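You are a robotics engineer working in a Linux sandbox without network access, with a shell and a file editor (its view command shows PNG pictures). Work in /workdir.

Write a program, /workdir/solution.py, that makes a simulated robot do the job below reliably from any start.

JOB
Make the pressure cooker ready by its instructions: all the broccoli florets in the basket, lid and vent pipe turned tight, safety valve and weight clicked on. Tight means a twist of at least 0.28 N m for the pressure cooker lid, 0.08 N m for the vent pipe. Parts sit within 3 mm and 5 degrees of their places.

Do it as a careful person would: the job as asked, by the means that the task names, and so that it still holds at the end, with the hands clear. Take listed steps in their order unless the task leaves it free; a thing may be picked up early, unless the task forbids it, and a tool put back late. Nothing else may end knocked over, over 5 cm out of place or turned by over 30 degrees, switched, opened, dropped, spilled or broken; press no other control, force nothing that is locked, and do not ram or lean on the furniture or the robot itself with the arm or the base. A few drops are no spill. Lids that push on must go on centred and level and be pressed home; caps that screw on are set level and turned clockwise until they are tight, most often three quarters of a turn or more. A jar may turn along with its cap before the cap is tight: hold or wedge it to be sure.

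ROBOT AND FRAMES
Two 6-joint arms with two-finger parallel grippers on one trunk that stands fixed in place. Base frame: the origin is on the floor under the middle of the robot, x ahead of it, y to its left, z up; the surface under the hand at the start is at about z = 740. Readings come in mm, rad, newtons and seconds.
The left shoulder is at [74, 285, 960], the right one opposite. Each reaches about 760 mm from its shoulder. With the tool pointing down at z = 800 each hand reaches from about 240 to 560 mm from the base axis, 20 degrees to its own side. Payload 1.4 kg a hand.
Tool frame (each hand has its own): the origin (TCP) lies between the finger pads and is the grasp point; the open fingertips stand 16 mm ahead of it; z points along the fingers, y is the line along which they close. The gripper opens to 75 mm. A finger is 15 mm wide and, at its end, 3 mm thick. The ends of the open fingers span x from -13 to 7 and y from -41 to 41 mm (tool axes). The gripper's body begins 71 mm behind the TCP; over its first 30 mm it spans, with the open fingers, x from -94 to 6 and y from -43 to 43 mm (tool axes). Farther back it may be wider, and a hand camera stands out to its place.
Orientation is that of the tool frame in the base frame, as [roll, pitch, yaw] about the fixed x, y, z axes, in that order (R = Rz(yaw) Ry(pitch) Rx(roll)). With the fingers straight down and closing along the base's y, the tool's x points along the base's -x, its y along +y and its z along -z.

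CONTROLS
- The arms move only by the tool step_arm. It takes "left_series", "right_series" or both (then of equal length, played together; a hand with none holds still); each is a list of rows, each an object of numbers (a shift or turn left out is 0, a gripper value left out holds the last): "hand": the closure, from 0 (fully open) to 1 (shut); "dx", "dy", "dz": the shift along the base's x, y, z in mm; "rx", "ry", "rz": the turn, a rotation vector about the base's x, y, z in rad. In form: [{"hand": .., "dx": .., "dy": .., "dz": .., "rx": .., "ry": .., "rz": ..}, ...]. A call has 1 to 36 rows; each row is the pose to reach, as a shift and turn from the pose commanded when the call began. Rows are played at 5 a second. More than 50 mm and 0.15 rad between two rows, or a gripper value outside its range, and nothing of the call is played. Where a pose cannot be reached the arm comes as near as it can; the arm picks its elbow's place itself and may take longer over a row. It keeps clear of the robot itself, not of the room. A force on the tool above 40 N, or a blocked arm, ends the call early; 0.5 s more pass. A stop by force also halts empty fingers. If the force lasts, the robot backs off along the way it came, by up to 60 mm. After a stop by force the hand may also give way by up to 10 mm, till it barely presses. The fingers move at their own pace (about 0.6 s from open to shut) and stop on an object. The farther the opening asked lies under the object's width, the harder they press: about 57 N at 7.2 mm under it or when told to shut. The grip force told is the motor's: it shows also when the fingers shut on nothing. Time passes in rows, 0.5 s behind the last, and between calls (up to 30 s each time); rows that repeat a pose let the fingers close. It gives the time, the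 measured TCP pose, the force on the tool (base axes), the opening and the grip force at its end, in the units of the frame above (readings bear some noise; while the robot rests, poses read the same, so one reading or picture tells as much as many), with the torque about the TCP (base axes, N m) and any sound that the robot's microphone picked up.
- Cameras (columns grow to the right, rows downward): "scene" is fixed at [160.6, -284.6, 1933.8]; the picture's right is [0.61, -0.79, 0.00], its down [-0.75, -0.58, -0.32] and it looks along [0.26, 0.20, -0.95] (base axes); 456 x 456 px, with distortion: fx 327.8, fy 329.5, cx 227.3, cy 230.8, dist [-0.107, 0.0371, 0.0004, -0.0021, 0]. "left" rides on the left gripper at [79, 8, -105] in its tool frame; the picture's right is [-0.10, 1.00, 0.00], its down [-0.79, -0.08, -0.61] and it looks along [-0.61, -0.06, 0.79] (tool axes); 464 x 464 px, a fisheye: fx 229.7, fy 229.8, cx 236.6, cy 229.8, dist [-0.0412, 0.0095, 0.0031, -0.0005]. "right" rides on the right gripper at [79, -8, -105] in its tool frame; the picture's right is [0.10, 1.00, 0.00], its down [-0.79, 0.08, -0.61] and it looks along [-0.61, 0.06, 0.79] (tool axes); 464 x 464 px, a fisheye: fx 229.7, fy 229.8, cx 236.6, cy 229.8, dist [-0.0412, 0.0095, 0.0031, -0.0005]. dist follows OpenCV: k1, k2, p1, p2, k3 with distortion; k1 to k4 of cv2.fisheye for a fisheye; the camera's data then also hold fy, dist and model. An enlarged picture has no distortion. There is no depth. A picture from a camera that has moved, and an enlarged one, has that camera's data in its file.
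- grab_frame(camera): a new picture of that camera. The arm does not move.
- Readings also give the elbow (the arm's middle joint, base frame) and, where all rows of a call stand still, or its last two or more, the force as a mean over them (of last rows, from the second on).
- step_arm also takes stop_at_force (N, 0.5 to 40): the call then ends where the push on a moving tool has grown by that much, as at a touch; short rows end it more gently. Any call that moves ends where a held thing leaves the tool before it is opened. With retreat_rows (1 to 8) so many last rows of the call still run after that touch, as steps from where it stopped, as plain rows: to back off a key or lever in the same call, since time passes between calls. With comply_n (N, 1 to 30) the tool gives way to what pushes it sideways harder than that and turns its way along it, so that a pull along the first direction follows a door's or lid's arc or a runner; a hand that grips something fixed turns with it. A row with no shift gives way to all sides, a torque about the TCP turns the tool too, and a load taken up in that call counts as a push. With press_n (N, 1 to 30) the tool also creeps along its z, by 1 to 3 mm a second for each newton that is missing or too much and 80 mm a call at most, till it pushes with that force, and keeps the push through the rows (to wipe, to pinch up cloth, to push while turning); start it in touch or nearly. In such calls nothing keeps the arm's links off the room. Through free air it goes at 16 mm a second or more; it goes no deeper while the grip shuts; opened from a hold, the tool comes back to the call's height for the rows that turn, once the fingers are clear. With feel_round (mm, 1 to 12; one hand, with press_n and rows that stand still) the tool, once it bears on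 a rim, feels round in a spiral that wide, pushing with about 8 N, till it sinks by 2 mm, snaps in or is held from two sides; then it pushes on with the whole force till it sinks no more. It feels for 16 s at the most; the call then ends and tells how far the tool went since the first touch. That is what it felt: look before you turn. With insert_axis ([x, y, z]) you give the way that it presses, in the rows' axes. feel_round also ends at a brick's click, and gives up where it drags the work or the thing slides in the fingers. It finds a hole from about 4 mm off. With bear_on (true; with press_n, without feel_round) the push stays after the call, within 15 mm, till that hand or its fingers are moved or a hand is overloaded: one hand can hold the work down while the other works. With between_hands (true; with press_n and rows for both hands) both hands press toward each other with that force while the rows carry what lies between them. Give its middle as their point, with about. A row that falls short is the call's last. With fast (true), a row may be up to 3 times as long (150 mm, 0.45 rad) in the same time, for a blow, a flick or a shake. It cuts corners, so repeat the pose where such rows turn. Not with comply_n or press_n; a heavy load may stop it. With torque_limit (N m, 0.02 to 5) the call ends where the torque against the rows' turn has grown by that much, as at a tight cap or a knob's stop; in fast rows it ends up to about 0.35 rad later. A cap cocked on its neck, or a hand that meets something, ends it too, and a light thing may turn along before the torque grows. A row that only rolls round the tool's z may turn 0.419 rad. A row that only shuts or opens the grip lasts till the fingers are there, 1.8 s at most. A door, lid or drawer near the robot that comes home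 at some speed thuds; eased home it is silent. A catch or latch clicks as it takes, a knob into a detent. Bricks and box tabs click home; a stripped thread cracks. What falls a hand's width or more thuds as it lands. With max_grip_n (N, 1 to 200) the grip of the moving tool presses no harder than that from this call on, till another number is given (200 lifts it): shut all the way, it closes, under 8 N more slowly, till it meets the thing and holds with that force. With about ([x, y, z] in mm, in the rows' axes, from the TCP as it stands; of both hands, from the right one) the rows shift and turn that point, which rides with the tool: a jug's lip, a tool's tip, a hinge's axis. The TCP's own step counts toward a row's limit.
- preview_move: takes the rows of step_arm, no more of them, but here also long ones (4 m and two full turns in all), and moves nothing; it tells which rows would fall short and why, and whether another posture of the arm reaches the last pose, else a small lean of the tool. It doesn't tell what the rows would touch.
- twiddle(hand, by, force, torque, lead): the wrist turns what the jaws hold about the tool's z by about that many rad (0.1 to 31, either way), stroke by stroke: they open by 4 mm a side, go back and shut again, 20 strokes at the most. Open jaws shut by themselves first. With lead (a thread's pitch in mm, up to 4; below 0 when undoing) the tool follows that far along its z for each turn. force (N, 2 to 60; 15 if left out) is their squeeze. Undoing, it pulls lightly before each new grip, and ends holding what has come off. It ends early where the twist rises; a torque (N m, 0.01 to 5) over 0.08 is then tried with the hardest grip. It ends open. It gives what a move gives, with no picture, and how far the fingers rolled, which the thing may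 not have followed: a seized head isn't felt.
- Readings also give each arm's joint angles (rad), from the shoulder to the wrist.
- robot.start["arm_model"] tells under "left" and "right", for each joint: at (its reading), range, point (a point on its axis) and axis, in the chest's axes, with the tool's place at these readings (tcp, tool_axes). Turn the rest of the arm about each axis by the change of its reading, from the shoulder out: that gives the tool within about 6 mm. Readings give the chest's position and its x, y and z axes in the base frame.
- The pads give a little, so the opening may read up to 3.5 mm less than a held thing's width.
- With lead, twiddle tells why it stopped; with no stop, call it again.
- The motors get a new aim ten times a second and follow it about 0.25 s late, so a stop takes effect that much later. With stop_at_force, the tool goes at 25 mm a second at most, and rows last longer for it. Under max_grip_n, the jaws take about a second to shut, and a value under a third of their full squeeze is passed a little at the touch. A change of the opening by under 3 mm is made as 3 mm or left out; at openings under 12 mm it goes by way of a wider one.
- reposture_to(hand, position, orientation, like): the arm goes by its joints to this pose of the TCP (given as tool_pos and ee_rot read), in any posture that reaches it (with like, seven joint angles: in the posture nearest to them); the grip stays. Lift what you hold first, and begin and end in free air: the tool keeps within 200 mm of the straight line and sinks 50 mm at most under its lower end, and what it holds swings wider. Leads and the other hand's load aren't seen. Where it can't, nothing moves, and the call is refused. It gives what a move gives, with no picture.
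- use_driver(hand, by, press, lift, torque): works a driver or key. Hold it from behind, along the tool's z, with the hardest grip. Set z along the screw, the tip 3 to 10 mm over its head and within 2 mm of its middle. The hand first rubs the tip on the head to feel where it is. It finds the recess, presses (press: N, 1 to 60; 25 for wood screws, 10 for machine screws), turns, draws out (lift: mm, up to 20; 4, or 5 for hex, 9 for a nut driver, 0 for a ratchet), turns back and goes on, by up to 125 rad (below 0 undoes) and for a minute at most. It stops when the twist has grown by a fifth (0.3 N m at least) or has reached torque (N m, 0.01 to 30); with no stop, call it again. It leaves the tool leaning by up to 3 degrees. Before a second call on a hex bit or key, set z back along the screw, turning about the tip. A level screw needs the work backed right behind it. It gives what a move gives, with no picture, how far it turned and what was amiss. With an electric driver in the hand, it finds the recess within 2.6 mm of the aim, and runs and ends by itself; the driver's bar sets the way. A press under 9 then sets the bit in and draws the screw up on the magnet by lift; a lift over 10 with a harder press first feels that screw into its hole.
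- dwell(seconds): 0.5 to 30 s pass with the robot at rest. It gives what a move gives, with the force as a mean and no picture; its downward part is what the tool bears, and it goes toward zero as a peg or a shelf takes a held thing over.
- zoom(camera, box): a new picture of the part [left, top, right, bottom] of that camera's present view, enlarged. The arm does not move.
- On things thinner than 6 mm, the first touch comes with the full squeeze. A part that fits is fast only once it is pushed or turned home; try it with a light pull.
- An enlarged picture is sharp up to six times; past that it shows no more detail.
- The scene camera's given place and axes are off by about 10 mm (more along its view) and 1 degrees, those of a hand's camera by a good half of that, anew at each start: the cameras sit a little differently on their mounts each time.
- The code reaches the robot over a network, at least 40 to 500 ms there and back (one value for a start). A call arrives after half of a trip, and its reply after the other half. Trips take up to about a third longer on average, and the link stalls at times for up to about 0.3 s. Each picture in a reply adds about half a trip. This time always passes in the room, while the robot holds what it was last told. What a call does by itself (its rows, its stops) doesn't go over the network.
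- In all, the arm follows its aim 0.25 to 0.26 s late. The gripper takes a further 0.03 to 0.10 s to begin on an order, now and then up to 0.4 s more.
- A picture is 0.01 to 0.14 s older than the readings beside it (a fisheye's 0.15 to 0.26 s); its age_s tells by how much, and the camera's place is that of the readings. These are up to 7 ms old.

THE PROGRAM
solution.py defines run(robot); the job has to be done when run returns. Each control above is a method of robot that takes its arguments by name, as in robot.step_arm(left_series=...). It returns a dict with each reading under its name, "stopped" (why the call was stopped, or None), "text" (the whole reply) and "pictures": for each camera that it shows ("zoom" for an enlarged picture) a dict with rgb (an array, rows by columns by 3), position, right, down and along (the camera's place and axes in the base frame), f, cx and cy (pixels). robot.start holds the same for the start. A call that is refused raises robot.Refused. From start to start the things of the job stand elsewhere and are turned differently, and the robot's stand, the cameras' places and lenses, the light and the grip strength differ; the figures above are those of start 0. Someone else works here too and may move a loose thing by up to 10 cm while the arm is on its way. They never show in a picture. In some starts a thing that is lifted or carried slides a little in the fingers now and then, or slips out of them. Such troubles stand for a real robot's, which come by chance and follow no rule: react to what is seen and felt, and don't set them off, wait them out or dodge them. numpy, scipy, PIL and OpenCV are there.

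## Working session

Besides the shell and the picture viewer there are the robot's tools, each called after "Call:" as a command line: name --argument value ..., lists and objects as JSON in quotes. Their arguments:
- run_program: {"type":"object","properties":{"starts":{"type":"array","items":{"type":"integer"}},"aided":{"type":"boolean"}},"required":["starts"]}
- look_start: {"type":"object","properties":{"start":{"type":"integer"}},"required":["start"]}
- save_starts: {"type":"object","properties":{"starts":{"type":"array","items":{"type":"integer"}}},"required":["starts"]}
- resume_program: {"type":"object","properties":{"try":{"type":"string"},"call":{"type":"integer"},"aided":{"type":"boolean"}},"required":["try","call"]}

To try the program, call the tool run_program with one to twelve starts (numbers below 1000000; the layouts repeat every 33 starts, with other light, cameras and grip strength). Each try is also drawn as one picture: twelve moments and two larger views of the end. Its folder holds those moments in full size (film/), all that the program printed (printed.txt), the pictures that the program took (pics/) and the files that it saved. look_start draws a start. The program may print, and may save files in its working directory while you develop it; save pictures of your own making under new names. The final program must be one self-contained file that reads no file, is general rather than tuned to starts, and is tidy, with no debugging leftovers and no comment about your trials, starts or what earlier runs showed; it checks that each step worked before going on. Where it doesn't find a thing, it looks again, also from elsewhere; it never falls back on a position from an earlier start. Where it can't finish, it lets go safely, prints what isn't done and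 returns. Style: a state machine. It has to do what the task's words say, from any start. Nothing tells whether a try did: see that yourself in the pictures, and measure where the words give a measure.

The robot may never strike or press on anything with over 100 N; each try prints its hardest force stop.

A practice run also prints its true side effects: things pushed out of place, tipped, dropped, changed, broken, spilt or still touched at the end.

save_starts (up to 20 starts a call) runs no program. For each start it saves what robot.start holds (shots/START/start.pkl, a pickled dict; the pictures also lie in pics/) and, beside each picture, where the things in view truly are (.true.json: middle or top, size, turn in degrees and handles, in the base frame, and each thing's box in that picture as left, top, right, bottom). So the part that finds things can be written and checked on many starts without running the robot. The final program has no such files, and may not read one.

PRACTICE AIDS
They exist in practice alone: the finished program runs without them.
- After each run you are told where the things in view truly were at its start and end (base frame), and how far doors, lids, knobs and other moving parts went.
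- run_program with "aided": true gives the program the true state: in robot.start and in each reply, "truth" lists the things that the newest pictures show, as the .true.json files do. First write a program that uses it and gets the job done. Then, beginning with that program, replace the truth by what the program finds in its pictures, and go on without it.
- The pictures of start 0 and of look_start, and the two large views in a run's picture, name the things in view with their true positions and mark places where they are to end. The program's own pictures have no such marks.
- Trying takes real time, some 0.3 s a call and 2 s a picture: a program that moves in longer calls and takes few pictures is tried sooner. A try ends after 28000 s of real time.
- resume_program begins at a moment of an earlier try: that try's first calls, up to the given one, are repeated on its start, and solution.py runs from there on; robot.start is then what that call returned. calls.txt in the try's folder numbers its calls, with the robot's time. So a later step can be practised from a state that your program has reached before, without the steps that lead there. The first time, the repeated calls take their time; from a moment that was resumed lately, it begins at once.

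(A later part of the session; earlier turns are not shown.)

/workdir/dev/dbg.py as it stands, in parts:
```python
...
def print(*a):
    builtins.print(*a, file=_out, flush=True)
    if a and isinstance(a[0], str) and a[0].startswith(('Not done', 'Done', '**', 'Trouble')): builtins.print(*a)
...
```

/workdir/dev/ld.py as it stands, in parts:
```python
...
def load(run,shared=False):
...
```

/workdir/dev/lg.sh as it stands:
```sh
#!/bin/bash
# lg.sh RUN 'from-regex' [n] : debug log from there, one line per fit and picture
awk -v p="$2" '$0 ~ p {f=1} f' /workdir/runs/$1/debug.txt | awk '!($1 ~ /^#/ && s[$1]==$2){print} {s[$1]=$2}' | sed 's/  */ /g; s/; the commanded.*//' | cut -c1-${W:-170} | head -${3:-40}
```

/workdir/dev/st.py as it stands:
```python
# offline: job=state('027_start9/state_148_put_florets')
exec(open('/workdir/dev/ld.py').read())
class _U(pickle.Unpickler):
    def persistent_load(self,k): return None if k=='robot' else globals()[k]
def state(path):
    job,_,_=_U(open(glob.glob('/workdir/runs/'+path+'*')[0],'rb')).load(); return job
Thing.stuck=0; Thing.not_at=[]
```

```bash
cd /workdir && sed -n 44,80p dev/src/70_bench.py; cat dev/dry.py
```

```text
        self.use(arm)
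        for azimuth, radius, height, pitch, roll in LOOKOUTS[arm.side]:
            posture = [rad(azimuth + swing), radius, height, rad(pitch), 0, rad(roll)]
            arm.travel(arm.reach.tool(posture), self.room(), FULL_OPENING)
            yield arm.view()

    def survey(self, swing):
        """Calibrate both hands, chart the table and find the things on it."""
        views = []
        for arm in self.arms:
            own, fingers = zip(*[(view, arm.finger_view()) for view in self.look_about(arm, swing)])
            if not arm.calibrate_camera(fingers):
                raise Trouble("the %s camera does not make out its fingers" % arm.side)
            for view in own:
                view.aim()
            arm.table_tint = table_tint(own)
            views += own
        self.calibration = Calibration(self.arms)
        for thing in self.big:
            sightings = round_sightings(thing, views, thing.level)
            if not sightings:
                raise Trouble("the %s is not to be seen" % thing.name)
            for _, _, view, found in sightings:
                self.calibration.add(view, found.frame, thing, thing.level)
        self.calibration.solve(4)
        for view in views:
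            view.aim()
        for thing in self.big:
            thing.frame = thing.find_turn(views, pose([*self.calibration.marks[thing.mark], thing.level]))
            thing.fitted = True
        self.chart = Chart(views, self.big[:4], self.ring.place)
        for thing in self.things[len(self.big):]:
            self.pick_out(thing, views)

    def pick_out(self, thing, views):
        """Find roughly where a thing stands on the table. True if these pictures show it."""
        if thing.small:
# dry.py [layouts|-] [seeds] : planner dry run from the surveyed states, with noise, slips and pushes
import os; os.environ['OMP_NUM_THREADS']=os.environ['OPENBLAS_NUM_THREADS']='1'
exec(open('/workdir/dev/st.py').read())
import builtins, traceback, time
from multiprocessing import Pool
cv2.setNumThreads(1)
OUT=[]; RNG=[None]; JOB=[None]; P_SLIP=float(os.environ.get('SLIP',.05)); P_PUSH=float(os.environ.get('PUSH',.03))
def print(*a): OUT.append(' '.join(str(x) for x in a))
def set_tool(arm,tool):
    r=arm.as_read(tool); arm.readings[arm.side+'_tool_pos']=r[:3,3]; arm.readings[arm.side+'_ee_rot']=Rotation.from_matrix(r[:3,:3]).as_euler('xyz')
def free_place(job,thing,near,spread):
    posts=job.room(thing).posts.copy()
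    for i,p in enumerate(posts):
        if p[2]==77: posts[i,3]=80 if thing.small else 88
    posts=posts[~((posts[:,3]==16)&(posts[:,4]>TABLE+80))]
    for k in range(300):
        p=near[:2]+RNG[0].normal(0,spread+k/4,2)
        if margins(p[None],job.chart,posts)[0]>thing.radius*(.8 if thing.small else 1): return p
    return near[:2]
def lay(job,thing,p,fallen):
    level=job.chart.level(p); yaw=RNG[0].uniform(0,6.28)
    if isinstance(thing,Fitting) and (is_lying(thing.frame) and not fallen or fallen and RNG[0].random()<.7): return thing.lying(np.r_[p,level],yaw,thing.tilts[-1]),level
    return pose([*p,level],turn(yaw*UP)),level
def play(self,path,opening=None,rest=1,**o):
    job=JOB[0]; self.stopped=None; job.calls+=1
    if opening is not None: self.readings[self.side+'_opening']=opening
    if self.held is not None and self.origin and len(path)>8 and RNG[0].random()<P_SLIP:
        t=path[int(len(path)*RNG[0].random()**2*.6)]; set_tool(self,t); th=self.held
        at=(t@self.hold)[:3,3]+t[:3,2]*[1,1,0]*RNG[0].uniform(0,70)
        if flat_distance(at,job.pot.place)>100:
            th.true=lay(job,th,free_place(job,th,at,12),True); print('SLIP',th.name,th.true[0][:3,3])
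            self.readings[self.side+'_opening']=0.; self.stopped='slip'; self.lost=True; return False
    set_tool(self,path[-1]); return True
Arm.play=play
def shut(self,squeeze):
    self.readings[self.side+'_opening']=0. if getattr(self,'lost',0) else np.mean(JOB[0].target.width); self.lost=False
Arm.shut=shut
def reveal(thing):
    thing.frame,thing.level=thing.true; thing.true=None; thing.fitted=True
def sight(self,arm,thing,spread):
    self.target=thing
    if getattr(thing,'true',None) is None and spread==15 and not self.over_pot(thing) and RNG[0].random()<P_PUSH and type(thing) not in (FarLid,FarthestLid):
        for k in range(20):
            p=free_place(self,thing,thing.place+RNG[0].uniform(30,80)*toward(RNG[0].uniform(0,6.28)),3)
            if min(a.reach.distance(p) for a in self.arms)<max(620,min(a.reach.distance(thing.place) for a in self.arms)): 
                thing.true=lay(self,thing,p,False); print('PUSH',thing.name,p); break
    if getattr(thing,'true',None) is not None:
        near=flat_distance(thing.true[0][:3,3],thing.place)<spread+10
        if near: reveal(thing)
        return near
    if getattr(thing,'seen',None)!=(thing.mark,arm.side):
        thing.frame=shifted(thing.frame,[*RNG[0].normal(0,9 if isinstance(thing,Floret) else 5,2),0]); thing.seen=(thing.mark,arm.side)
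    thing.fitted=True; return True
def search(self,arm,thing):
    if getattr(thing,'true',None) is not None: reveal(thing)
    elif thing.frame is None: raise Trouble('lost')
Bench.sight,Bench.search=sight,search
def check_hold(self,arm,view=None): arm.held.frame=arm.tool@arm.hold
Bench.check_hold=check_hold
def look_at_far_lid(self): self.use(self.left); search(self,None,self.lid)
Bench.look_at_far_lid=look_at_far_lid
Job.look_into_pot=lambda self,*a,**k:None
Job.look_at_lid=lambda self:None
Job.sight_pot=lambda self,mark:None
Job.sight_lid=lambda self,*a:None
Pot.find_turn=lambda self,views,frame:frame
Job.find_in_pot=lambda self,thing,h,s:pose(h*UP)
def greens(self):
    f=next(f for f in self.florets if f not in self.aboard); c=apply(inverse(self.pot.frame),f.place)[:2]
    return np.vstack([self.greens,c+RNG[0].normal(0,9,(300,2))])
Job.greens_in_basket=greens
def put_lid(self):
    self.lower_lid(); return self.next_step('put_lid')
Job.put_lid=put_lid
def tighten(self,thing,*a):
    tool,room=self.wound_back(thing,thing.opening); self.left.travel(raised(tool,30),self.room(),thing.opening); thing.wound=20.; return True
Job.tighten=tighten
def mount(self,thing,seat,above,mark,edges,mouth):
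    arm,lid=self.left,self.lid; mouths=spun(pose(mouth),ALL_ROUND)
    self.fetch(thing,lid.frame@raised(mouths,-thing.depth))
    f=self.easiest(arm,lid.frame@raised(mouths,-thing.depth)); arm.travel(raised(f,30)@inverse(arm.hold),self.room()); set_tool(arm,f@inverse(arm.hold))
    if arm.slack(arm.tool[None])[0]<0: print('Trouble: seat out of reach',thing.name)
    self.let_go(arm,thing.release,30); self.stow(thing)
Job.mount=mount; Job.sits_on_lid=lambda *a:True; Job.click_on=lambda *a:None
_plan=plan_move
def plan_move(thing,*a,**k):
    m=_plan(thing,*a,**k)
    print('   plan',thing.name,thing.place,m and '%s %.1f lean %.0f %s'%(m.arm.side,m.cost,np.degrees(np.arccos(-m.tool[2,2])),m.spot and m.spot[0][:3,3])); return m
MOST_TROUBLES=4
STATES={}
for f in sorted(glob.glob('/workdir/runs/0*_start*/state_03[0-9]_draw_lid*')):
    run=f.split('/')[3]
    if run>='033' and (run,) not in [('043_start45',),('046_start25',)]: STATES.setdefault(int(run.split('start')[1])%33,{})[run]=1
def one(args):
    layout,seed=args; OUT.clear(); RNG[0]=np.random.default_rng(layout*1000+seed)
    runs=list(STATES[layout]); run=runs[-1-seed%len(runs)]
    job=JOB[0]=state(run+'/state_03[0-9]_draw_lid'); job.calls=0
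    for t in job.things:
        t.not_at=[]; t.stuck=0
        for k,v in vars(type(t)()).items(): vars(t).setdefault(k,v)
    if any(t.frame is None for t in job.things): return layout,seed,run,'unseen',0,[]
    try: carry_out(job,'draw_lid')
    except Exception: print('Not done CRASH',traceback.format_exc())
    open('/workdir/tmp/dry/%d_%d.txt'%(layout,seed),'w').write('\n'.join(OUT)+'\n')
    if not OUT[-1].startswith('Done'): pickle.dump(job,open('/workdir/tmp/dry/%d_%d.pkl'%(layout,seed),'wb'))
    return layout,seed,run,OUT[-1][:24],job.calls,[o[9:60] for o in OUT if o.startswith('Trouble') and 'slip' not in o]
if __name__=='__main__':
    os.makedirs('/workdir/tmp/dry',exist_ok=True)
    layouts=sorted(STATES) if len(sys.argv)<2 or sys.argv[1]=='-' else [int(x) for x in sys.argv[1].split(',')]
    seeds=eval('range(%s)'%(sys.argv[2] if len(sys.argv)>2 else '1'))
    with Pool(2) as p: R=p.map(one,[(l,s) for l in layouts for s in seeds],1)
    for r in R:
        if r[3]!='Done.' or r[5]: builtins.print(r[0],r[1],r[3],dict(collections.Counter(r[5])))
    builtins.print(sum(r[3]=='Done.' for r in R),'of',len(R),'mean moves',np.mean([r[4] for r in R]),'layouts',layouts)
```

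```bash
cd /workdir && cat dev/src/45_things.py | sed -n 1,270p; ls runs/051_start176 | head -30
```

```text
# ---------------------------------------------------------------- the things and how each is seen and held

SOLID = -1000.0
STEEL, WOOD, RUBBER = (-0.9, -0.24), (-0.3, 1.0), (-3.0, -0.75)
ALL_ROUND = rad(np.arange(0, 360, 10))


def grip(point, depth, lean, yaw=0.0):
    """The tool's pose when it pinches the point that far ahead of the TCP. Leaning forward raises its heel."""
    axes = tool_axes(rad(yaw), rad(lean))
    return pose(point - depth * axes[:, 2], axes)


def is_lying(frame):
    return tilt_of(frame) > rad(45)


class Thing:
    """A part, and where it was last seen. Its frame has the origin under its middle and z up.

    posts are upright tubes (x, y, inner and outer radius, top) that stand for it in planning.
    Its edges are fitted about the point at the pivot's height. The fingers open to "opening" to take it and to
    "release" to let go, and read a "width" while they hold it.
    """
    name, radius, top, pivot = "", 0.0, 0.0, 0.0
    width, opening, release, squeeze = (0.0, 0.0), FULL_OPENING, FULL_OPENING, 60.0
    leans, speed = (0, 10, -10, 20, -20, 30, -30, 38, 45), 50.0
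    symmetry = ALL_ROUND
    small, bands, edges, seated_edges = False, None, None, None
    least_score, tilting, swinging, rocking = 0.4, 0.02, 0.06, 0.0

    def __init__(self):
        self.frame, self.level, self.mark, self.fitted = None, TABLE, object(), False
        self.wound, self.clicked, self.stuck, self.not_at = 0.0, False, 0, []

    @property
    def place(self):
        return self.frame[:3, 3]

    @property
    def middle(self):
        return apply(self.frame, self.pivot * UP)

    @property
    def plumb(self):
        """Its frame, set upright about its middle unless it lies on its side."""
        if is_lying(self.frame):
            return self.frame
        return turned(self.frame, turn_onto(self.frame[:3, 2], UP), self.middle)

    @property
    def bottom(self):
        """The height of what it rests on."""
        return self.place[2]

    @property
    def sunk(self):
        """How far a small thing seems to lie below its level, which is the arm's error in height."""
        return self.small * np.clip(self.level - self.bottom, -4, 4)

    def posts(self):
        return [(0, 0, SOLID, self.radius, self.top)]

    def obstacles(self):
        posts = np.array(self.posts(), float)
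        posts[:, :2] = apply(self.frame, posts[:, :3] * [1, 1, 0])[:, :2]
        posts[:, 4] += self.place[2]
        return posts

    def balls(self):
        """Balls in the thing's frame that stand for it while it is carried."""
        if self.small:
            return np.array([[0, 0, self.top / 2, max(self.radius, self.top / 2), 0]])
        middles = np.vstack([circle(self.radius - 5, 5, 24), circle(self.radius / 2, 5, 8)])
        return np.column_stack([middles, np.tile([5.0, 0.0], (len(middles), 1))])

    def hull(self, margin=0.0):
        return apply(self.frame, turned_body([(self.radius + margin, 0), (self.radius + margin, self.top)], count=16))

    def solids(self):
        """Convex bodies that cover what the thing hides."""
        return [self.hull(2.0)]

    def grips(self):
        """Grips in the thing's frame, what speaks against each, and what against using it to put the thing in place."""
        return [(self.grip(lean), 0.0, self.unfitness(lean)) for lean in self.leans]

    def unfitness(self, lean):
        return 0.0

    def stances(self, frame):
        """The frames that a thing in this frame might as well have."""
        return spun(frame, self.symmetry)

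    def motion_since(self, before):
        """How the thing has moved from that frame. A round thing's turn about its own axis does not count."""
        frame = self.frame
        if self.symmetry is ALL_ROUND:
            frame = pose(self.place, levelled(before, frame[:3, 2])[:3, :3])
        return frame @ inverse(before)

    def rests(self, spot):
        """The frames in which the thing may be set down on a spot."""
        return spun(spot, np.arange(0, 2 * np.pi / len(self.symmetry) - 0.01, rad(40)))

    def tip(self, grip):
        """The tilt from which it is left to rock back onto its foot, which spares that grip some of its lean."""
        angle = self.rocking * (grip[2, 2] > -np.cos(rad(25)))
        return pose(self.radius * np.sin(angle) * UP, turn(angle * unit(np.cross(UP, grip[:3, 2]))))

    def find_turn(self, views, frame):
        return frame

    def measure(self, view, spread, seated=False):
        """The thing's frame by that picture, if it is within about that spread of where it was."""
        freedom = leeway(spread, min(spread / 2, 3 + spread / 4), min(self.tilting, 0.02) if seated else self.tilting)
        found = fit(view, seated and self.seated_edges or self.edges, self.plumb, freedom, spread, self.pivot)
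        if found.score > self.least_score + 0.8 * max(0.3 - found.seen, 0) and found.seen > 0.12:
            return found.frame


def turn_by_contrast(views, frame, angles, inside, outside, colour):
    """The frame turned to where the points inside differ most from those outside in that colour."""
    frames, gains = spun(frame, angles), np.zeros(len(angles))
    for view in views:
        pixels = [view.project(np.array([apply(one, points) for one in frames])) for points in (inside, outside)]
        change = np.sum((view.sample(view.sharp, pixels[1]) - view.sample(view.sharp, pixels[0])) * colour, -1)
        gains += np.mean(np.clip(change, -0.3, 1.0) * view.shows(pixels[0]) * view.shows(pixels[1]), 1)
    return frames[np.argmax(ndimage.gaussian_filter1d(gains, 2, mode="wrap"))]


class Pot(Thing):
    name, radius, top, pivot = "pot", 92.0, 114.0, 112.0
    width, opening, release = (11.0, 24.0), 42.0, 42.0
    tilting = 0.01
    bands = [(55, 112, *STEEL)]
    edges = staticmethod(pot_edges)

    def posts(self):
        return [(0, 0, 77, 92, 114)] + [(x, y, SOLID, 16, 87) for x in (-107, 107) for y in (-11, 11)]

    def hull(self, margin=0.0):
        handles = [(x, y, z) for x in (-124 - margin, 124 + margin) for y in (-26, 26) for z in (68, 88)]
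        return np.vstack([super().hull(margin), apply(self.frame, handles)])

    def grips(self):
        brim = np.array([0, 84.5, 109])
        return [(turned(grip(brim, 2, lean, yaw), turn([rad(-skew), 0, 0]), brim), skew / 5, 0.0)
                for lean in (0, 15, 30) for yaw in (0, 180) for skew in (0, 10, 20, 30, 38)]

    def find_turn(self, views, frame):
        frames = spun(frame, rad(np.arange(-90, 90, 4)))
        fits = [[fit(view, handle_edges, one, leeway(2, 1, 0.005, 0.03)) for view in views] for one in frames]
        return frames[np.argmax([sum(found.score * found.seen ** 0.5 for found in some) for some in fits])]


class Trivet(Thing):
    name, radius, top, pivot = "trivet", 73.0, 25.0, 23.0
    width, opening, release = (0.8, 6.5), 20.0, 14.0
    symmetry = rad([0, 120, 240])
    bands = [(45, 23, *WOOD), (85, 23, *WOOD), (70.5, 23, -0.75, 0.2)]
    edges, seated_edges = staticmethod(trivet_edges), staticmethod(seated_trivet_edges)

    def posts(self):
        return [(0, 0, SOLID, 11, 25), (0, 0, 68, 73, 25)]

    def solids(self):
        return []

    def grips(self):
        inward = [(grip([-26, 0, 21], 7, lean), 0.0, 0.0 if 0 < lean < 20 else np.inf)
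                  for lean in (10, 16, 4, 25, 35, 45, 52, -15)]
        return inward + [(grip([-40, 0, 21], 7, lean, 180), 2.0, np.inf) for lean in (0, 15, 30, 45)]

    def find_turn(self, views, frame):
        spokes = spun(np.eye(4), self.symmetry)
        inside, outside = (np.vstack([apply(spoke, [(-out, side, 24) for out in range(18, 62, 4) for side in sides])
                                      for spoke in spokes]) for sides in ((0, 0), (-7, 7)))
        return turn_by_contrast(views, frame, rad(np.arange(-60, 60, 1.0)), inside, outside, GREY)

    def measure(self, view, spread, seated=False):
        frame = super().measure(view, spread, seated)
        return frame if frame is None else self.find_turn([view], frame)


class Basket(Thing):
    name, radius, top, pivot = "basket", 73.0, 74.0, 40.0
    width, opening, release = (13.0, 22.0), 42.0, 32.0
    leans = Thing.leans + (52, 58, 64)
    bands = [(50, 40, *STEEL), (85, 40, *WOOD)]
    edges, seated_edges = staticmethod(basket_edges), staticmethod(seated_basket_edges)

    def posts(self):
        return [(0, 0, SOLID, 10, 74), (0, 0, 66, 73, 40)]

    def grip(self, lean):
        return grip([0, 0, 65], 5, lean)

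    def unfitness(self, lean):
        return np.inf if lean > 45 else 0.0

    def solids(self):
        profiles = [(75, 0), (75, 41)], [(11, 40), (11, 76)]
        return [apply(self.frame, turned_body(profile, count=24)) for profile in profiles]


class Ring(Thing):
    name, radius, top, pivot = "ring", 87.0, 9.0, 4.5
    width, opening, release, squeeze = (3.0, 12.0), 26.0, 17.0, 25.0
    tilting = 0.06
    bands = [(83.5, 4.5, *RUBBER)]
    edges = staticmethod(ring_edges)

    def posts(self):
        return [(0, 0, 80, 87, 9)]

    def solids(self):
        hoops = np.stack([apply(self.frame, circle(radius, height, 36))
                          for radius in (78, 89) for height in (-1, 10)], 1)
        return np.concatenate([hoops, np.roll(hoops, 1, 0)], 1)

    def grips(self):
        """By its wall. Held askew, it points away from a leaning hand and reaches far."""
        wall = np.array([0, 83.5, 4.5])
        square = [(grip(wall, 13.5 + lean / 15, lean, yaw), lean / 8, np.inf if lean > 30 else 0.0)
                  for lean in (0, 15, 30, 38, 46) for yaw in (0, 180)]
        return square + [(turned(grip(wall, 14, 0, yaw), turn([rad(-skew), 0, 0]), wall), 12 + skew / 3, 0.0)
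                         for skew in (18, 26, 34) for yaw in (0, 180)]


class Lid(Thing):
    name, radius, top, pivot = "lid", 98.0, 58.0, 14.0
    width, opening, release = (36.0, 49.0), 66.0, 60.0
    leans = (0, 10, -10, 20, 30, 38, 45, 52)
    bands = [(60, 24, *STEEL), (110, 14, *WOOD)]
    edges = staticmethod(lid_edges)

    def posts(self):
        return [(0, 0, SOLID, 23, 58), (0, 0, SOLID, 76, 25), (0, 0, SOLID, 98, 16)]

    def solids(self):
        return [apply(self.frame, turned_body([(radius + 2, 0), (radius + 2, top + 1)], count=24))
                for _, _, _, radius, top in self.posts()]

    def grip(self, lean):
        return grip([0, 0, 47], 3, lean)

    def unfitness(self, lean):
        """A hand that leans sees little of the pot past the lid, and sags the more."""
        return 0.6 * max(lean - 10, 0) + 15.0 * (lean > 30)

    def find_turn(self, views, frame):
        """By the socket's dark hole or the red valve in it, and by the brass pipe on the stud."""
        marks = ((SOCKET, 34.5, 2.5, 8.5), (SOCKET, 46, 4, 17), (STUD, 36, 5, 16))
        inside = np.vstack([circle(radius, height, 12, centre) for centre, height, radius, _ in marks])
        outside = np.vstack([circle(radius, height, 12, centre) for centre, height, _, radius in marks])
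        colours = np.repeat([(0.45, 0.35, 0), (-1.2, 1.7, -0.5), (0, -1.5, 1.5)], 12, 0)
        return turn_by_contrast(views, frame, rad(np.arange(0, 360, 1.0)), inside, outside, colours)


class FarLid(Lid):
    """The lid where it can only be dragged: the hand lies low and the fingertips pinch the knob."""
    opening, release, speed, least_score = 70.0, 70.0, 30.0, 0.35
    symmetry = [0.0]
    edges = staticmethod(far_lid_edges)

    def grips(self):
        return [(grip([0, 0, 50], depth, lean, yaw), depth / 4, np.inf)
calls.txt
debug.txt
film
film.png
log.pkl
pics
printed.txt
solution.py
state_000_look_around.pkl
state_032_draw_lid.pkl
state_035_clear_way.pkl
state_053_slide_pot.pkl
state_070_put_trivet.pkl
state_104_put_basket.pkl
state_145_put_florets.pkl
state_180_put_florets.pkl
state_207_put_florets.pkl
state_233_put_florets.pkl
state_235_put_ring.pkl
state_328_put_lid.pkl
```

View /workdir/runs/051_start176/film.png

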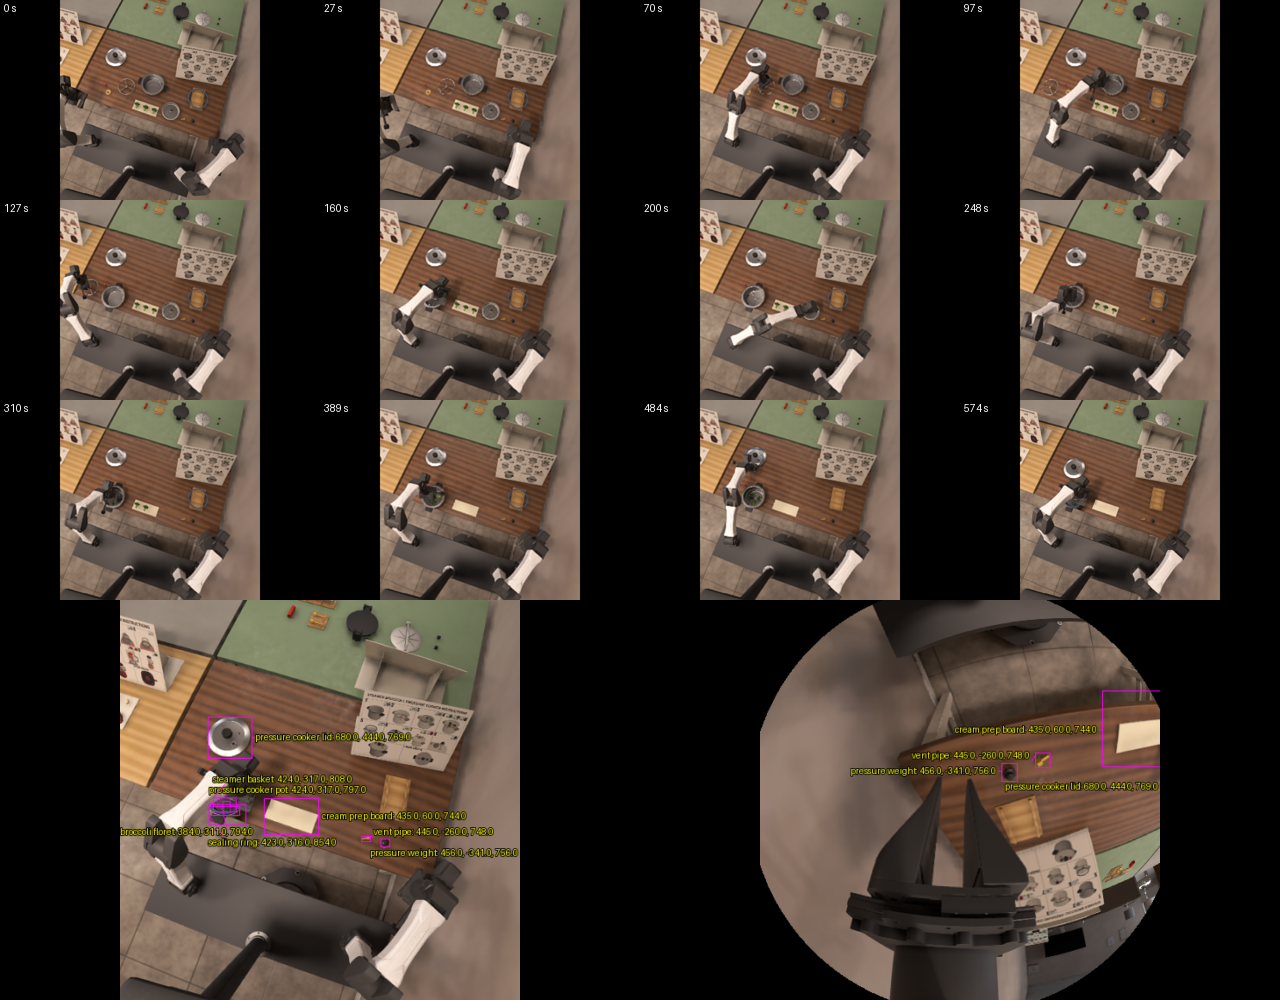

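```bash
cd /workdir && sed -n 270,410p dev/src/45_things.py; W=200 dev/lg.sh 051_start176 '== clear_way' 50
```

```text
        return [(grip([0, 0, 50], depth, lean, yaw), depth / 4, np.inf)
                for lean in (50, 55, 59, 63, 67) for depth in (6, 11, 15) for yaw in range(0, 360, 10)]


class Floret(Thing):
    """It lies on its side, with the origin under its head and x pointing away from its stem."""
    name, radius, top, pivot, small = "floret", 30.0, 41.0, 21.0, True
    width, opening, release, squeeze = (24.0, 58.0), 68.0, 58.0, 12.0
    symmetry = [0.0]
    area = (500, 3200)

    @staticmethod
    def coloured(tint):
        return (tint[..., 0] < -0.36) & (tint[..., 1] > 0.1)

    def posts(self):
        return [(0, 0, SOLID, 14, 41), (0, 12, SOLID, 12, 35), (0, -12, SOLID, 12, 35), (-26, 0, SOLID, 11, 28)]

    def measure(self, view, spread):
        """A side view tells little about the floret's distance and heading: if it has not moved, it keeps them."""
        trust, frames = np.array([1, 1, 4 if self.fitted else 100]), []
        middle = np.r_[self.place[:2], self.level + self.pivot]
        for _, pixels in blobs(view, self, middle[2]):
            light = view.sharp[pixels[:, 1].astype(int), pixels[:, 0].astype(int), 1]
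            stem = light > np.mean(np.percentile(light, [30, 95]))
            ray = view.rays(pixels[~stem].mean(0))
            head = view.eye + ray * (trust * ray @ (middle - view.eye)) / (trust * ray @ ray)
            at_rest = self.fitted and flat_distance(head, middle) < 14
            ahead = self.frame[:3, 0] if at_rest else head - view.on_level(pixels[stem].mean(0), head[2])
            if norm(head - middle) < 2 * spread + 10:
                frames.append(pose([*head[:2], self.level], turn(heading(ahead) * UP)))
        return min(frames, key=lambda frame: flat_distance(frame[:3, 3], middle), default=None)

    def grips(self):
        yaws = (0, 20, -20, 40, -40, 65, -65, 90, -90, 120, -120, 155, -155, 180)
        return [(grip([-9 * np.sin(rad(yaw)) ** 2, 0, 20], 7, lean, yaw),
                 14 * abs(np.sin(rad(yaw))) ** 1.5 + 0.4 * max(lean - 30, 0), np.inf if lean > 40 else 0.0)
                for lean in (0, 12, -12, 25, -25, 40, 50) for yaw in yaws]


class Fitting(Thing):
    """A small part that goes onto the lid upright. It may be found lying, at one of a few tilts, the steadiest last."""
    small, twists, tilts = True, [0.0], [np.pi / 2]
    leans = (0, 15, -15, 30, 42, 48, 54, 60, -36, -42, -48, -54, -60, 75, -75, 90, -90, 105, -105, 120, -120)

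    @property
    def bottom(self):
        return apply(self.frame, self.body)[:, 2].min()

    def obstacles(self):
        if not is_lying(self.frame):
            return super().obstacles()
        middle = apply(self.frame, self.top / 2 * UP)
        return np.array([[*middle[:2], SOLID, np.hypot(self.radius, self.top / 2), self.level + 2 * self.radius]])

    def unfitness(self, lean):
        return np.inf if lean else 0.0

    def stances(self, frame):
        if not is_lying(frame):
            return super().stances(frame)
        return spun(frame, np.arctan2(frame[2, 1], frame[2, 0]) + rad([0, 15, -15, 180, 165, 195]))

    def lying(self, spot, yaw, tilt):
        """Its frame when it lies with its middle over the spot."""
        axes = turn(yaw * UP) @ turn([0, tilt, 0]) @ turn(rad(30) * UP)
        return pose(spot - self.top / 2 * toward(yaw) - (self.body @ axes[2]).min() * UP, axes)

    def rests(self, spot):
        yaws = rad(np.arange(0, 360, 45)) if is_lying(self.frame) else []
        return [spot] + [self.lying(spot[:3, 3], yaw, self.tilts[-1]) for yaw in yaws]

    def measure(self, view, spread):
        """Tried in each way that it may rest on a level surface, and then as if it leant on something."""
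        spot = np.r_[apply(self.frame, self.top / 2 * UP)[:2], (self.level + self.bottom) / 2]
        guesses = list(spun(raised(self.plumb, spot[2] - self.bottom), self.twists))
        yaws = [heading(self.frame[:, 2])] if is_lying(self.frame) else []
        if not self.fitted:
            patches = [place for place, _ in blobs(view, self, self.level + self.radius)]
            spot = np.r_[min(patches, key=lambda one: flat_distance(one, spot), default=spot)[:2], self.level]
            guesses, yaws, spread = list(spun(pose(spot), self.twists)), rad(np.arange(0, 360, 30)), 7
        guesses += [self.lying(spot, yaw, tilt) for yaw in yaws for tilt in self.tilts]
        found = max((fit(view, self.edges, guess, leeway(spread, 3 + spread / 10, 0.025, 0.2), spread, self.pivot)
                     for guess in guesses), key=lambda one: one.score)
        leaning = fit(view, self.edges, found.frame, leeway(3, 3, 0.2, 0.2), 3, self.pivot)
        found = leaning if leaning.score > found.score + 0.08 else found
        if found.score > self.least_score and found.seen > 0.3:
            return found.frame


class Valve(Fitting):
    name, radius, top, pivot = "safety valve", 9.0, 20.0, 14.0
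    body = np.vstack([VALVE_STEM, VALVE_CAP])
    width, opening, release = (14.0, 20.5), 38.0, 30.0
    area, swinging = (170, 700), 0.005
    depth, least_depth = 4.5, 0.8
    edges, seated_edges = staticmethod(valve_edges), staticmethod(seated_valve_edges)

    @staticmethod
    def coloured(tint):
        return tint[..., 0] > 0.42

    def grip(self, lean):
        return grip([0, 0, 14], 11.5 + abs(lean) / 50, lean)


class Weight(Fitting):
    name, radius, top, pivot = "weight", 15.0, 33.0, 22.0
    body = np.vstack([WEIGHT_BODY, WEIGHT_CAP, WEIGHT_KNOB])
    width, opening, release = (26.0, 32.5), 50.0, 42.0
    area, depth, least_depth = (330, 1500), 13.0, 6.5
    edges = staticmethod(weight_edges)

    @staticmethod
    def coloured(tint):
        warmth = tint[..., 0] + tint[..., 1]
        return (warmth < -0.15) & (warmth + 0.4 * tint[..., 2] < -0.42) & (tint[..., 2] < -0.25) & (tint[..., 0] > -0.4)

    def grip(self, lean):
        return grip([0, 0, 13], 8, lean)


class Pipe(Fitting):
    name, radius, top, pivot = "vent pipe", 10.0, 32.0, 12.0
    body, tilts, rocking = np.vstack([PIPE_NUT, PIPE_TUBE]), rad([90, 101.5]), rad(13)
    width, opening, release = (5.0, 21.5), 32.0, 26.0
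    area, twists, least_score = (130, 800), rad([0, 20, -20]), 0.33
    depth, least_depth = 5.3, 2.6
    edges = staticmethod(pipe_edges)

    @staticmethod
    def coloured(tint):
        return (tint[..., 1] > 0.31) & (np.abs(tint[..., 0]) < 0.25)

    def grip(self, lean):
        """By the tube from its end, and by the nut from the side."""
        if abs(lean) > 60:
            return grip([0, 0, 6], 11.5, lean)
        return grip([0, 0, 24], max(8 + abs(lean) / 20, 11 - abs(lean) / 10), lean)
== clear_way call 35 cpu 20
 way [424. 300.] 364.1 ['trivet']
 plan trivet: left cost 8.3 lean 4 roll -30 spot (array([463., 573., 740.]), '')
 #21 trivet s0.72 v0.78 at [563.3 273.8 739.1] tilt [0.6 0.7] d [ 6.6 3.7 -0.9] true [554.0, 275.0, 752.0] y-93 t0 err [ 9.4 -1. -0.4]
 #22 trivet s0.62 v0.74 at [563.3 274. 740.4] tilt [0.4 0.5] d [0. 1.5 1.4] true [554.0, 275.0, 752.0] y-93 t0 err [ 9.4 -0.8 0.9]
 shut 3.6 force 54.7 moved [-0.6 -0.1 0.6] F [1. 0.1 2.4]
 #23 trivet s0.56 v0.63 at [563.8 272.9 767.5] tilt [1.2 0.1] d [ 1.2 -0.7 0.1] true [556.0, 275.0, 778.0] y-92 t0 err [ 8. -2.1 2. ]
 #24 trivet s0.60 v0.63 at [465.1 573. 767.3] tilt [-0.3 -1.2] d [ 1.3 0.8 -0.6] true [450.0, 573.0, 780.0] y-19 t1 err [15.1 -0.3 -0.2]
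 shadow floret 0.3862039676446246 1.4190228144664347
== slide_pot call 53 cpu 21
 #25 pot s0.55 v0.93 at [628.1 56.9 739.7] tilt [0. 0.2] d [14.3 -2.4 -0.3] true [620.0, 60.0, 797.0] y-90 t0 err [ 8.1 -2.9 -0.3]
 #26 pot s0.57 v0.89 at [627.2 57.8 739. ] tilt [ 0.8 -0.2] d [-0.9 1.5 -0.4] true [620.0, 60.0, 797.0] y-90 t0 err [ 8. -2.5 -1. ]
 shut 15.5 force 54.5 moved [-2.5 0.6 -0. ] F [-5.6 1.7 4.2]
 #27 pot s0.69 v1.00 at [433.3 313.6 740.8] tilt [-0.1 0. ] d [ 3.5 -4.7 1.6] true [424.0, 317.0, 797.0] y0 t0 err [ 9.3 -3.4 0.8]
 #27 handle s0.58 v1.00 at [432.3 313.8 740.5] tilt [-0.1 0. ] d [-1. 0.2 -0.3] 
== put_trivet call 70 cpu 22
 plan trivet: left cost 1.5 lean 10 roll 6 spot None
 #28 trivet s0.72 v0.81 at [462.4 573.9 738.5] tilt [0.1 0. ] d [-0.6 0.9 -1.5] true [449.0, 573.0, 752.0] y-20 t0 err [13.4 0.9 -1. ]
 #29 trivet s0.66 v0.77 at [461.9 574.7 739.2] tilt [0.4 0.1] d [-0.5 0.5 0.1] true [449.0, 573.0, 752.0] y-20 t0 err [13. 1.7 -0.3]
 shut 3.6 force 54.9 moved [-0.5 0.3 0.3] F [-2.1 -1.9 2. ]
 #30 trivet s0.59 v0.65 at [462.3 576.4 766.5] tilt [ 0.5 -0.1] d [ 1.4 0.9 -0.1] true [448.0, 574.0, 778.0] y-19 t0 err [14.5 2.4 1. ]
 #31 trivet s0.58 v0.65 at [433.3 314.6 872.3] tilt [-0.8 0.1] d [-0.7 0.1 0.4] true [421.0, 317.0, 884.0] y-60 t1 err [12.1 -2.4 0.8]
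 #31 pot s0.62 v0.82 at [434.2 314.3 739.8] tilt [0.1 0. ] d [ 1. 0.7 -1. ] true [424.0, 317.0, 797.0] y0 t0 err [10.3 -2.6 -0.2]
 #32 pot s0.69 v1.00 at [431.9 313.7 739.8] tilt [-0. -0.1] d [-2.5 -0.7 -0.1] true [424.0, 317.0, 797.0] y0 t0 err [ 7.9 -3.4 -0.2]
 #32 seated_trivet s0.63 v1.00 at [429.1 312.7 744.6] tilt [0.3 0.1] d [-6.4 -2.5 -0.2] true [423.0, 317.0, 758.0] y-61 t0 err [ 6.2 -4.3 -0.9]
 seated trivet [-2.8 -1. 4.8] 0.3532725200139658
 shut 3.2 force 55.1 moved [ 0. -0.1 -0.2] F [-0.1 0.9 1.9]
 #33 pot s0.68 v1.00 at [432.1 313.8 739.6] tilt [-0.1 -0.1] d [ 0.2 0.3 -0.1] true [424.0, 317.0, 797.0] y0 t0 err [ 8. -3.3 -0.4]
 #33 seated_trivet s0.61 v1.00 at [431.4 314.7 743.4] tilt [0.1 0.1] d [-0.3 0.2 -1.2] true [425.0, 319.0, 758.0] y-60 t0 err [ 6.5 -4.3 -2.1]
 seated trivet [-0.7 0.8 3.8] 0.25570280223107267
== put_basket call 104 cpu 24
 plan basket: left cost 5.4 lean 38 roll -2 spot None
 #34 basket s0.62 v1.00 at [ 479.8 -154.7 740.3] tilt [0.4 1.1] d [14.1 -8.4 0.3] true [474.0, -146.0, 777.0] y-90 t0 err [ 6.1 -8. 0.3]
 #35 basket s0.62 v0.96 at [ 477.4 -153.1 739.7] tilt [0.4 1. ] d [0.2 0.6 0.6] true [474.0, -146.0, 777.0] y-90 t0 err [ 3.7 -6.4 -0.3]
 shut 16.9 force 54.8 moved [0.1 0.2 0.8] F [-0.2 1.5 0.3]
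 #36 basket s0.59 v0.92 at [ 474.1 -150.4 766.9] tilt [1. 0.6] d [ 0.5 -0.5 3.8] true [473.0, -143.0, 803.0] y-90 t1 err [ 1.7 -7. 0.9]
 #37 basket s0.52 v0.92 at [431.1 312.6 865.8] tilt [ 0.2 -0.1] d [-0. -0.2 -0.1] true [418.0, 316.0, 903.0] y-40 t1 err [13.3 -3.5 -0.2]
 #37 pot s0.69 v0.43 at [435.2 313.3 740.7] tilt [-0. 0.1] d [ 3.2 -0.3 1.1] true [424.0, 317.0, 797.0] y0 t0 err [11.2 -3.6 0.7]
 #38 basket s0.50 v0.92 at [436.1 313.3 863.8] tilt [-0.2 0. ] d [ 0. -0. -0.] true [423.0, 317.0, 901.0] y-40 t1 err [13. -3.7 -0.2]
 #38 pot s0.71 v0.47 at [435.6 313.3 741.2] tilt [-0.1 0.1] d [ 0.4 -0.2 0.5] true [424.0, 317.0, 797.0] y0 t0 err [11.5 -3.6 1.2]
 #39 pot s0.68 v1.00 at [430.5 314.1 740.1] tilt [-0. -0.1] d [-5. 0.6 -1.1] true [424.0, 317.0, 797.0] y0 t0 err [ 6.5 -2.9 0.1]
 #39 seated_basket s0.79 v1.00 at [428.3 312.9 770. ] tilt [0.1 0.2] d [-7. 0.4 -0.1] true [422.0, 316.0, 808.0] y-40 t0 err [ 6.4 -2.9 -1. ]
 seated basket [-2.2 -1.2 29.9] 0.32257419420952066
 shut 16.9 force 54.7 moved [ 0.1 -0.6 -0.2] F [-1.4 0.5 0. ]
 #40 pot s0.67 v1.00 at [430.5 314. 739.7] tilt [-0. -0.1] d [ 0. -0. -0.4] true [424.0, 317.0, 797.0] y0 t0 err [ 6.5 -3.1 -0.3]
 #40 seated_basket s0.83 v1.00 at [430.4 313.1 769.9] tilt [0.6 0.4] d [-0.6 -1.3 0.2] true [425.0, 317.0, 808.0] y-41 t0 err [ 5.8 -3.6 -1.1]
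 seated basket [-0.1 -0.8 30.2] 0.7857196237665035
== put_florets call 145 cpu 25
 #41 floret (array([442. , -18.2, 748. ]), -12) ([430.0, -15.0, 768.0], 0.0, 0, array([-12.4, 0.6, 20. ]))
 plan floret: left cost 2.1 lean 12 roll 27 spot None
```

```bash
cd /workdir && cat dev/dbg.py | head -120; python3 - <<'E'
import pickle
L=pickle.load(open('runs/051_start176/log.pkl','rb'))
print(type(L), len(L)); 
x=L[0]; print(type(x), x.keys() if isinstance(x,dict) else x[:2])
E
```

```text
# ---- development only
import io, os, pickle, time
np.set_printoptions(precision=1, suppress=True, linewidth=200)
LOG, TAG, TRUTH, CALLS = [], [''], {}, [0]
VERBOSE = 1
import builtins
_out = open('debug.txt', 'w')
def print(*a):
    builtins.print(*a, file=_out, flush=True)
    if a and isinstance(a[0], str) and a[0].startswith(('Not done', 'Done', '**', 'Trouble')): builtins.print(*a)
_call, _fit, _view = Arm.call, fit, Arm.view
def _logged_call(self, control, **arguments):
    reply = _call(self, control, **arguments)
    CALLS[0] += 1
    if reply.get('stopped'): print('   !! stopped', self.side, reply['stopped'])
    odd = [l for l in reply.get('text', '').split('\n') if l.strip() and not l.startswith(('stops so far', 'left_', 'right_', 'chest', 't:', 'taken', 'left joints', 'right joints', 'truth', 'head pan', 'stopped in')) and control not in ('zoom', 'grab_frame')]
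    if odd: print('   ~~', odd)
    if 'pictures' in reply and len(reply['pictures']):
        p = dict(list(reply['pictures'].values())[0])
        p['rgb'] = cv2.imencode('.png', p['rgb'])[1]
        LOG.append(dict(tag=TAG[0], side=self.side, pic=p, tool=self.reading, mount=self.mount.copy(), errors=self.errors.copy(), opening=self.opening, t=reply.get('t'),
                        q=self.readings.get(self.side + '_joint angles'), truth=reply.get('truth'), fits=[], call=CALLS[0], tint=self.table_tint))
    return reply
Arm.call = _logged_call
def _logged_view(self, box=None):
    view = _view(self, box); view.index = len(LOG) - 1
    return view
Arm.view = _logged_view
def true_near(view, frame, name):
    ts = [t for t in LOG[view.index]['truth'] or [] if name.replace('_', ' ').split()[-1] == t['name'].split()[-1]]
    return min(ts, key=lambda t: norm(np.array(t['centre']) - frame[:3, 3]), default=None)
def fit(view, model, guess, information, search=0.0, height=0.0):
    f = _fit(view, model, guess, information, search, height)
    if TAG[0] != 'look_around' and hasattr(view, 'index') and view.index < len(LOG):
        rows = model(apply(inverse(f.frame), view.eye)); u = view.project(apply(f.frame, rows[:, :3]))
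        name = getattr(model, '__name__', '?').replace('_edges', '')
        LOG[view.index]['fits'].append(dict(name=name, pixels=u[view.shows(u)], score=f.score, frame=f.frame, guess=guess))
        if VERBOSE and (f.score > .45 or len(LOG[view.index]['fits']) < 2):
            t = true_near(view, f.frame, name)
            extra = ''
            if t:
                c = apply(f.frame, [0, 0, t['size'][2] / 2]); extra = 'true %s y%.0f t%.0f err %s' % (t['centre'], t['yaw'], t['tilt'], c - t['centre'])
            print('   #%d %s s%.2f v%.2f at %s tilt %s d %s %s' % (view.index, name, f.score, f.seen, f.place, np.degrees(f.frame[:2, 2]), f.place - guess[:3, 3], extra))
    return f
def save_log():
    pickle.dump(LOG, open('log.pkl', 'wb'))
class _P(pickle.Pickler):
    def persistent_id(self, o):
        if o is self.robot: return 'robot'
        if isinstance(o, type) and globals().get(o.__name__) is o and o.__module__ == __name__: return o.__name__
class _U(pickle.Unpickler):
    def persistent_load(self, k): return self.robot if k == 'robot' else globals()[k]
def dump(robot, job, state):
    with open('state_%03d_%s.pkl' % (CALLS[0], state), 'wb') as f:
        p = _P(f); p.robot = robot; p.dump((job, state, CALLS[0]))
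def resume(robot, path):
    u = _U(open(path, 'rb')); u.robot = robot
    job, state, CALLS[0] = u.load()
    print('   resume gap', gap(job.left.reading, pose(robot.start['left_tool_pos'], job.left.reading[:3, :3]))[0])
    job.left.readings.update({k: v for k, v in robot.start.items() if k.startswith(('left_', 'right_'))})
    state = RESUME[1] or state
    return job, state
def _wrap_state(name):
    method = getattr(Job, name)
    def state(self):
        TAG[0] = name; dump(self.left.robot, self, name)
        print('==', name, 'call', CALLS[0], 'cpu %.0f' % time.process_time())
        if name == STOP_AT[0]: raise SystemExit
        return method(self)
    setattr(Job, name, state)
STOP_AT = [None]
for _n in [n for n, v in list(vars(Job).items()) if callable(v) and v.__code__.co_argcount == 1 and any(('"%s"' % n) in l for l in open('/workdir/dev/src/80_job.py'))]: _wrap_state(_n)
_plan_move = plan_move
def plan_move(thing, *a, **k):
    m = _plan_move(thing, *a, **k)
    if m is None: print('   plan', thing.name, None); return m
    print('   plan %s: %s cost %.1f lean %.0f roll %.0f spot %s' % (thing.name, m.arm.side, m.cost, np.degrees(np.arccos(-m.tool[2, 2])), np.degrees(m.arm.reach.posture(m.tool)[5]), m.spot and (m.spot[0][:3, 3], 'lying' * int(is_lying(m.spot[0])))))
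    return m
_shut = Arm.shut
def _logged_shut(self, squeeze):
    a = self.tool; _shut(self, squeeze)
    print('   shut %.1f force %.1f moved %s F %s' % (self.opening, self.readings[self.side + '_gripper_force'], self.tool[:3, 3] - a[:3, 3], self.force))
Arm.shut = _logged_shut
_run = run
RESUME = [None, None]
def run(robot):
    try:
        if RESUME[0]:
            job, state = resume(robot, RESUME[0])
            if 'carry_out' in globals(): carry_out(job, state)
            else:
                while state != 'stop': state = getattr(job, state)()
        else: _run(robot)
    except SystemExit: pass
    except Exception:
        import traceback; print(' ', traceback.format_exc()); print('**', traceback.format_exc()[-300:])
    finally: save_log()

_fm = Floret.measure
def _floret_measure(self, view, spread):
    f = _fm(self, view, spread)
    t = f is not None and true_near(view, f, 'floret')
    print('   #%d floret' % view.index, None if f is None else (f[:3, 3], round(np.degrees(heading(f[:, 0])))), t and (t['centre'], t['yaw'] + 90, t['tilt'], apply(inverse(f), t['centre'])))
    if f is not None: LOG[view.index]['fits'].append(dict(name='floret', pixels=view.project(apply(f, [(x, 0, 21) for x in range(-38, 13, 2)] + [(0, y, 21) for y in range(-23, 24, 2)])), score=1, frame=f))
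    return f
Floret.measure = _floret_measure


def say(arm,tag):
    print('  ',tag,'z %.1f'%arm.tool[2,3],arm.tool[:2,3],'F',arm.force,'T',np.array(arm.readings[arm.side+'_wrist_torque'])*1000,'roll %.0f'%np.degrees(arm.reach.posture(arm.tool)[5]),'open %.1f'%arm.opening)
def truth(arm,*names):
    arm.view(); print('   truth',[(t['name'].split()[-1],t['centre'],t['yaw'],t['tilt']) for t in LOG[-1]['truth'] or [] if t['name'].split()[-1] in names])
MOST_TROUBLES = 4
_call2 = Arm.call
def _capped(self, control, **a):
    if CALLS[0] > CAP[0]: print('** call cap'); raise SystemExit
    return _call2(self, control, **a)
CAP = [1000]
<class 'list'> 87
<class 'dict'> dict_keys(['tag', 'side', 'pic', 'tool', 'mount', 'errors', 'opening', 't', 'q', 'truth', 'fits', 'call', 'tint'])
```

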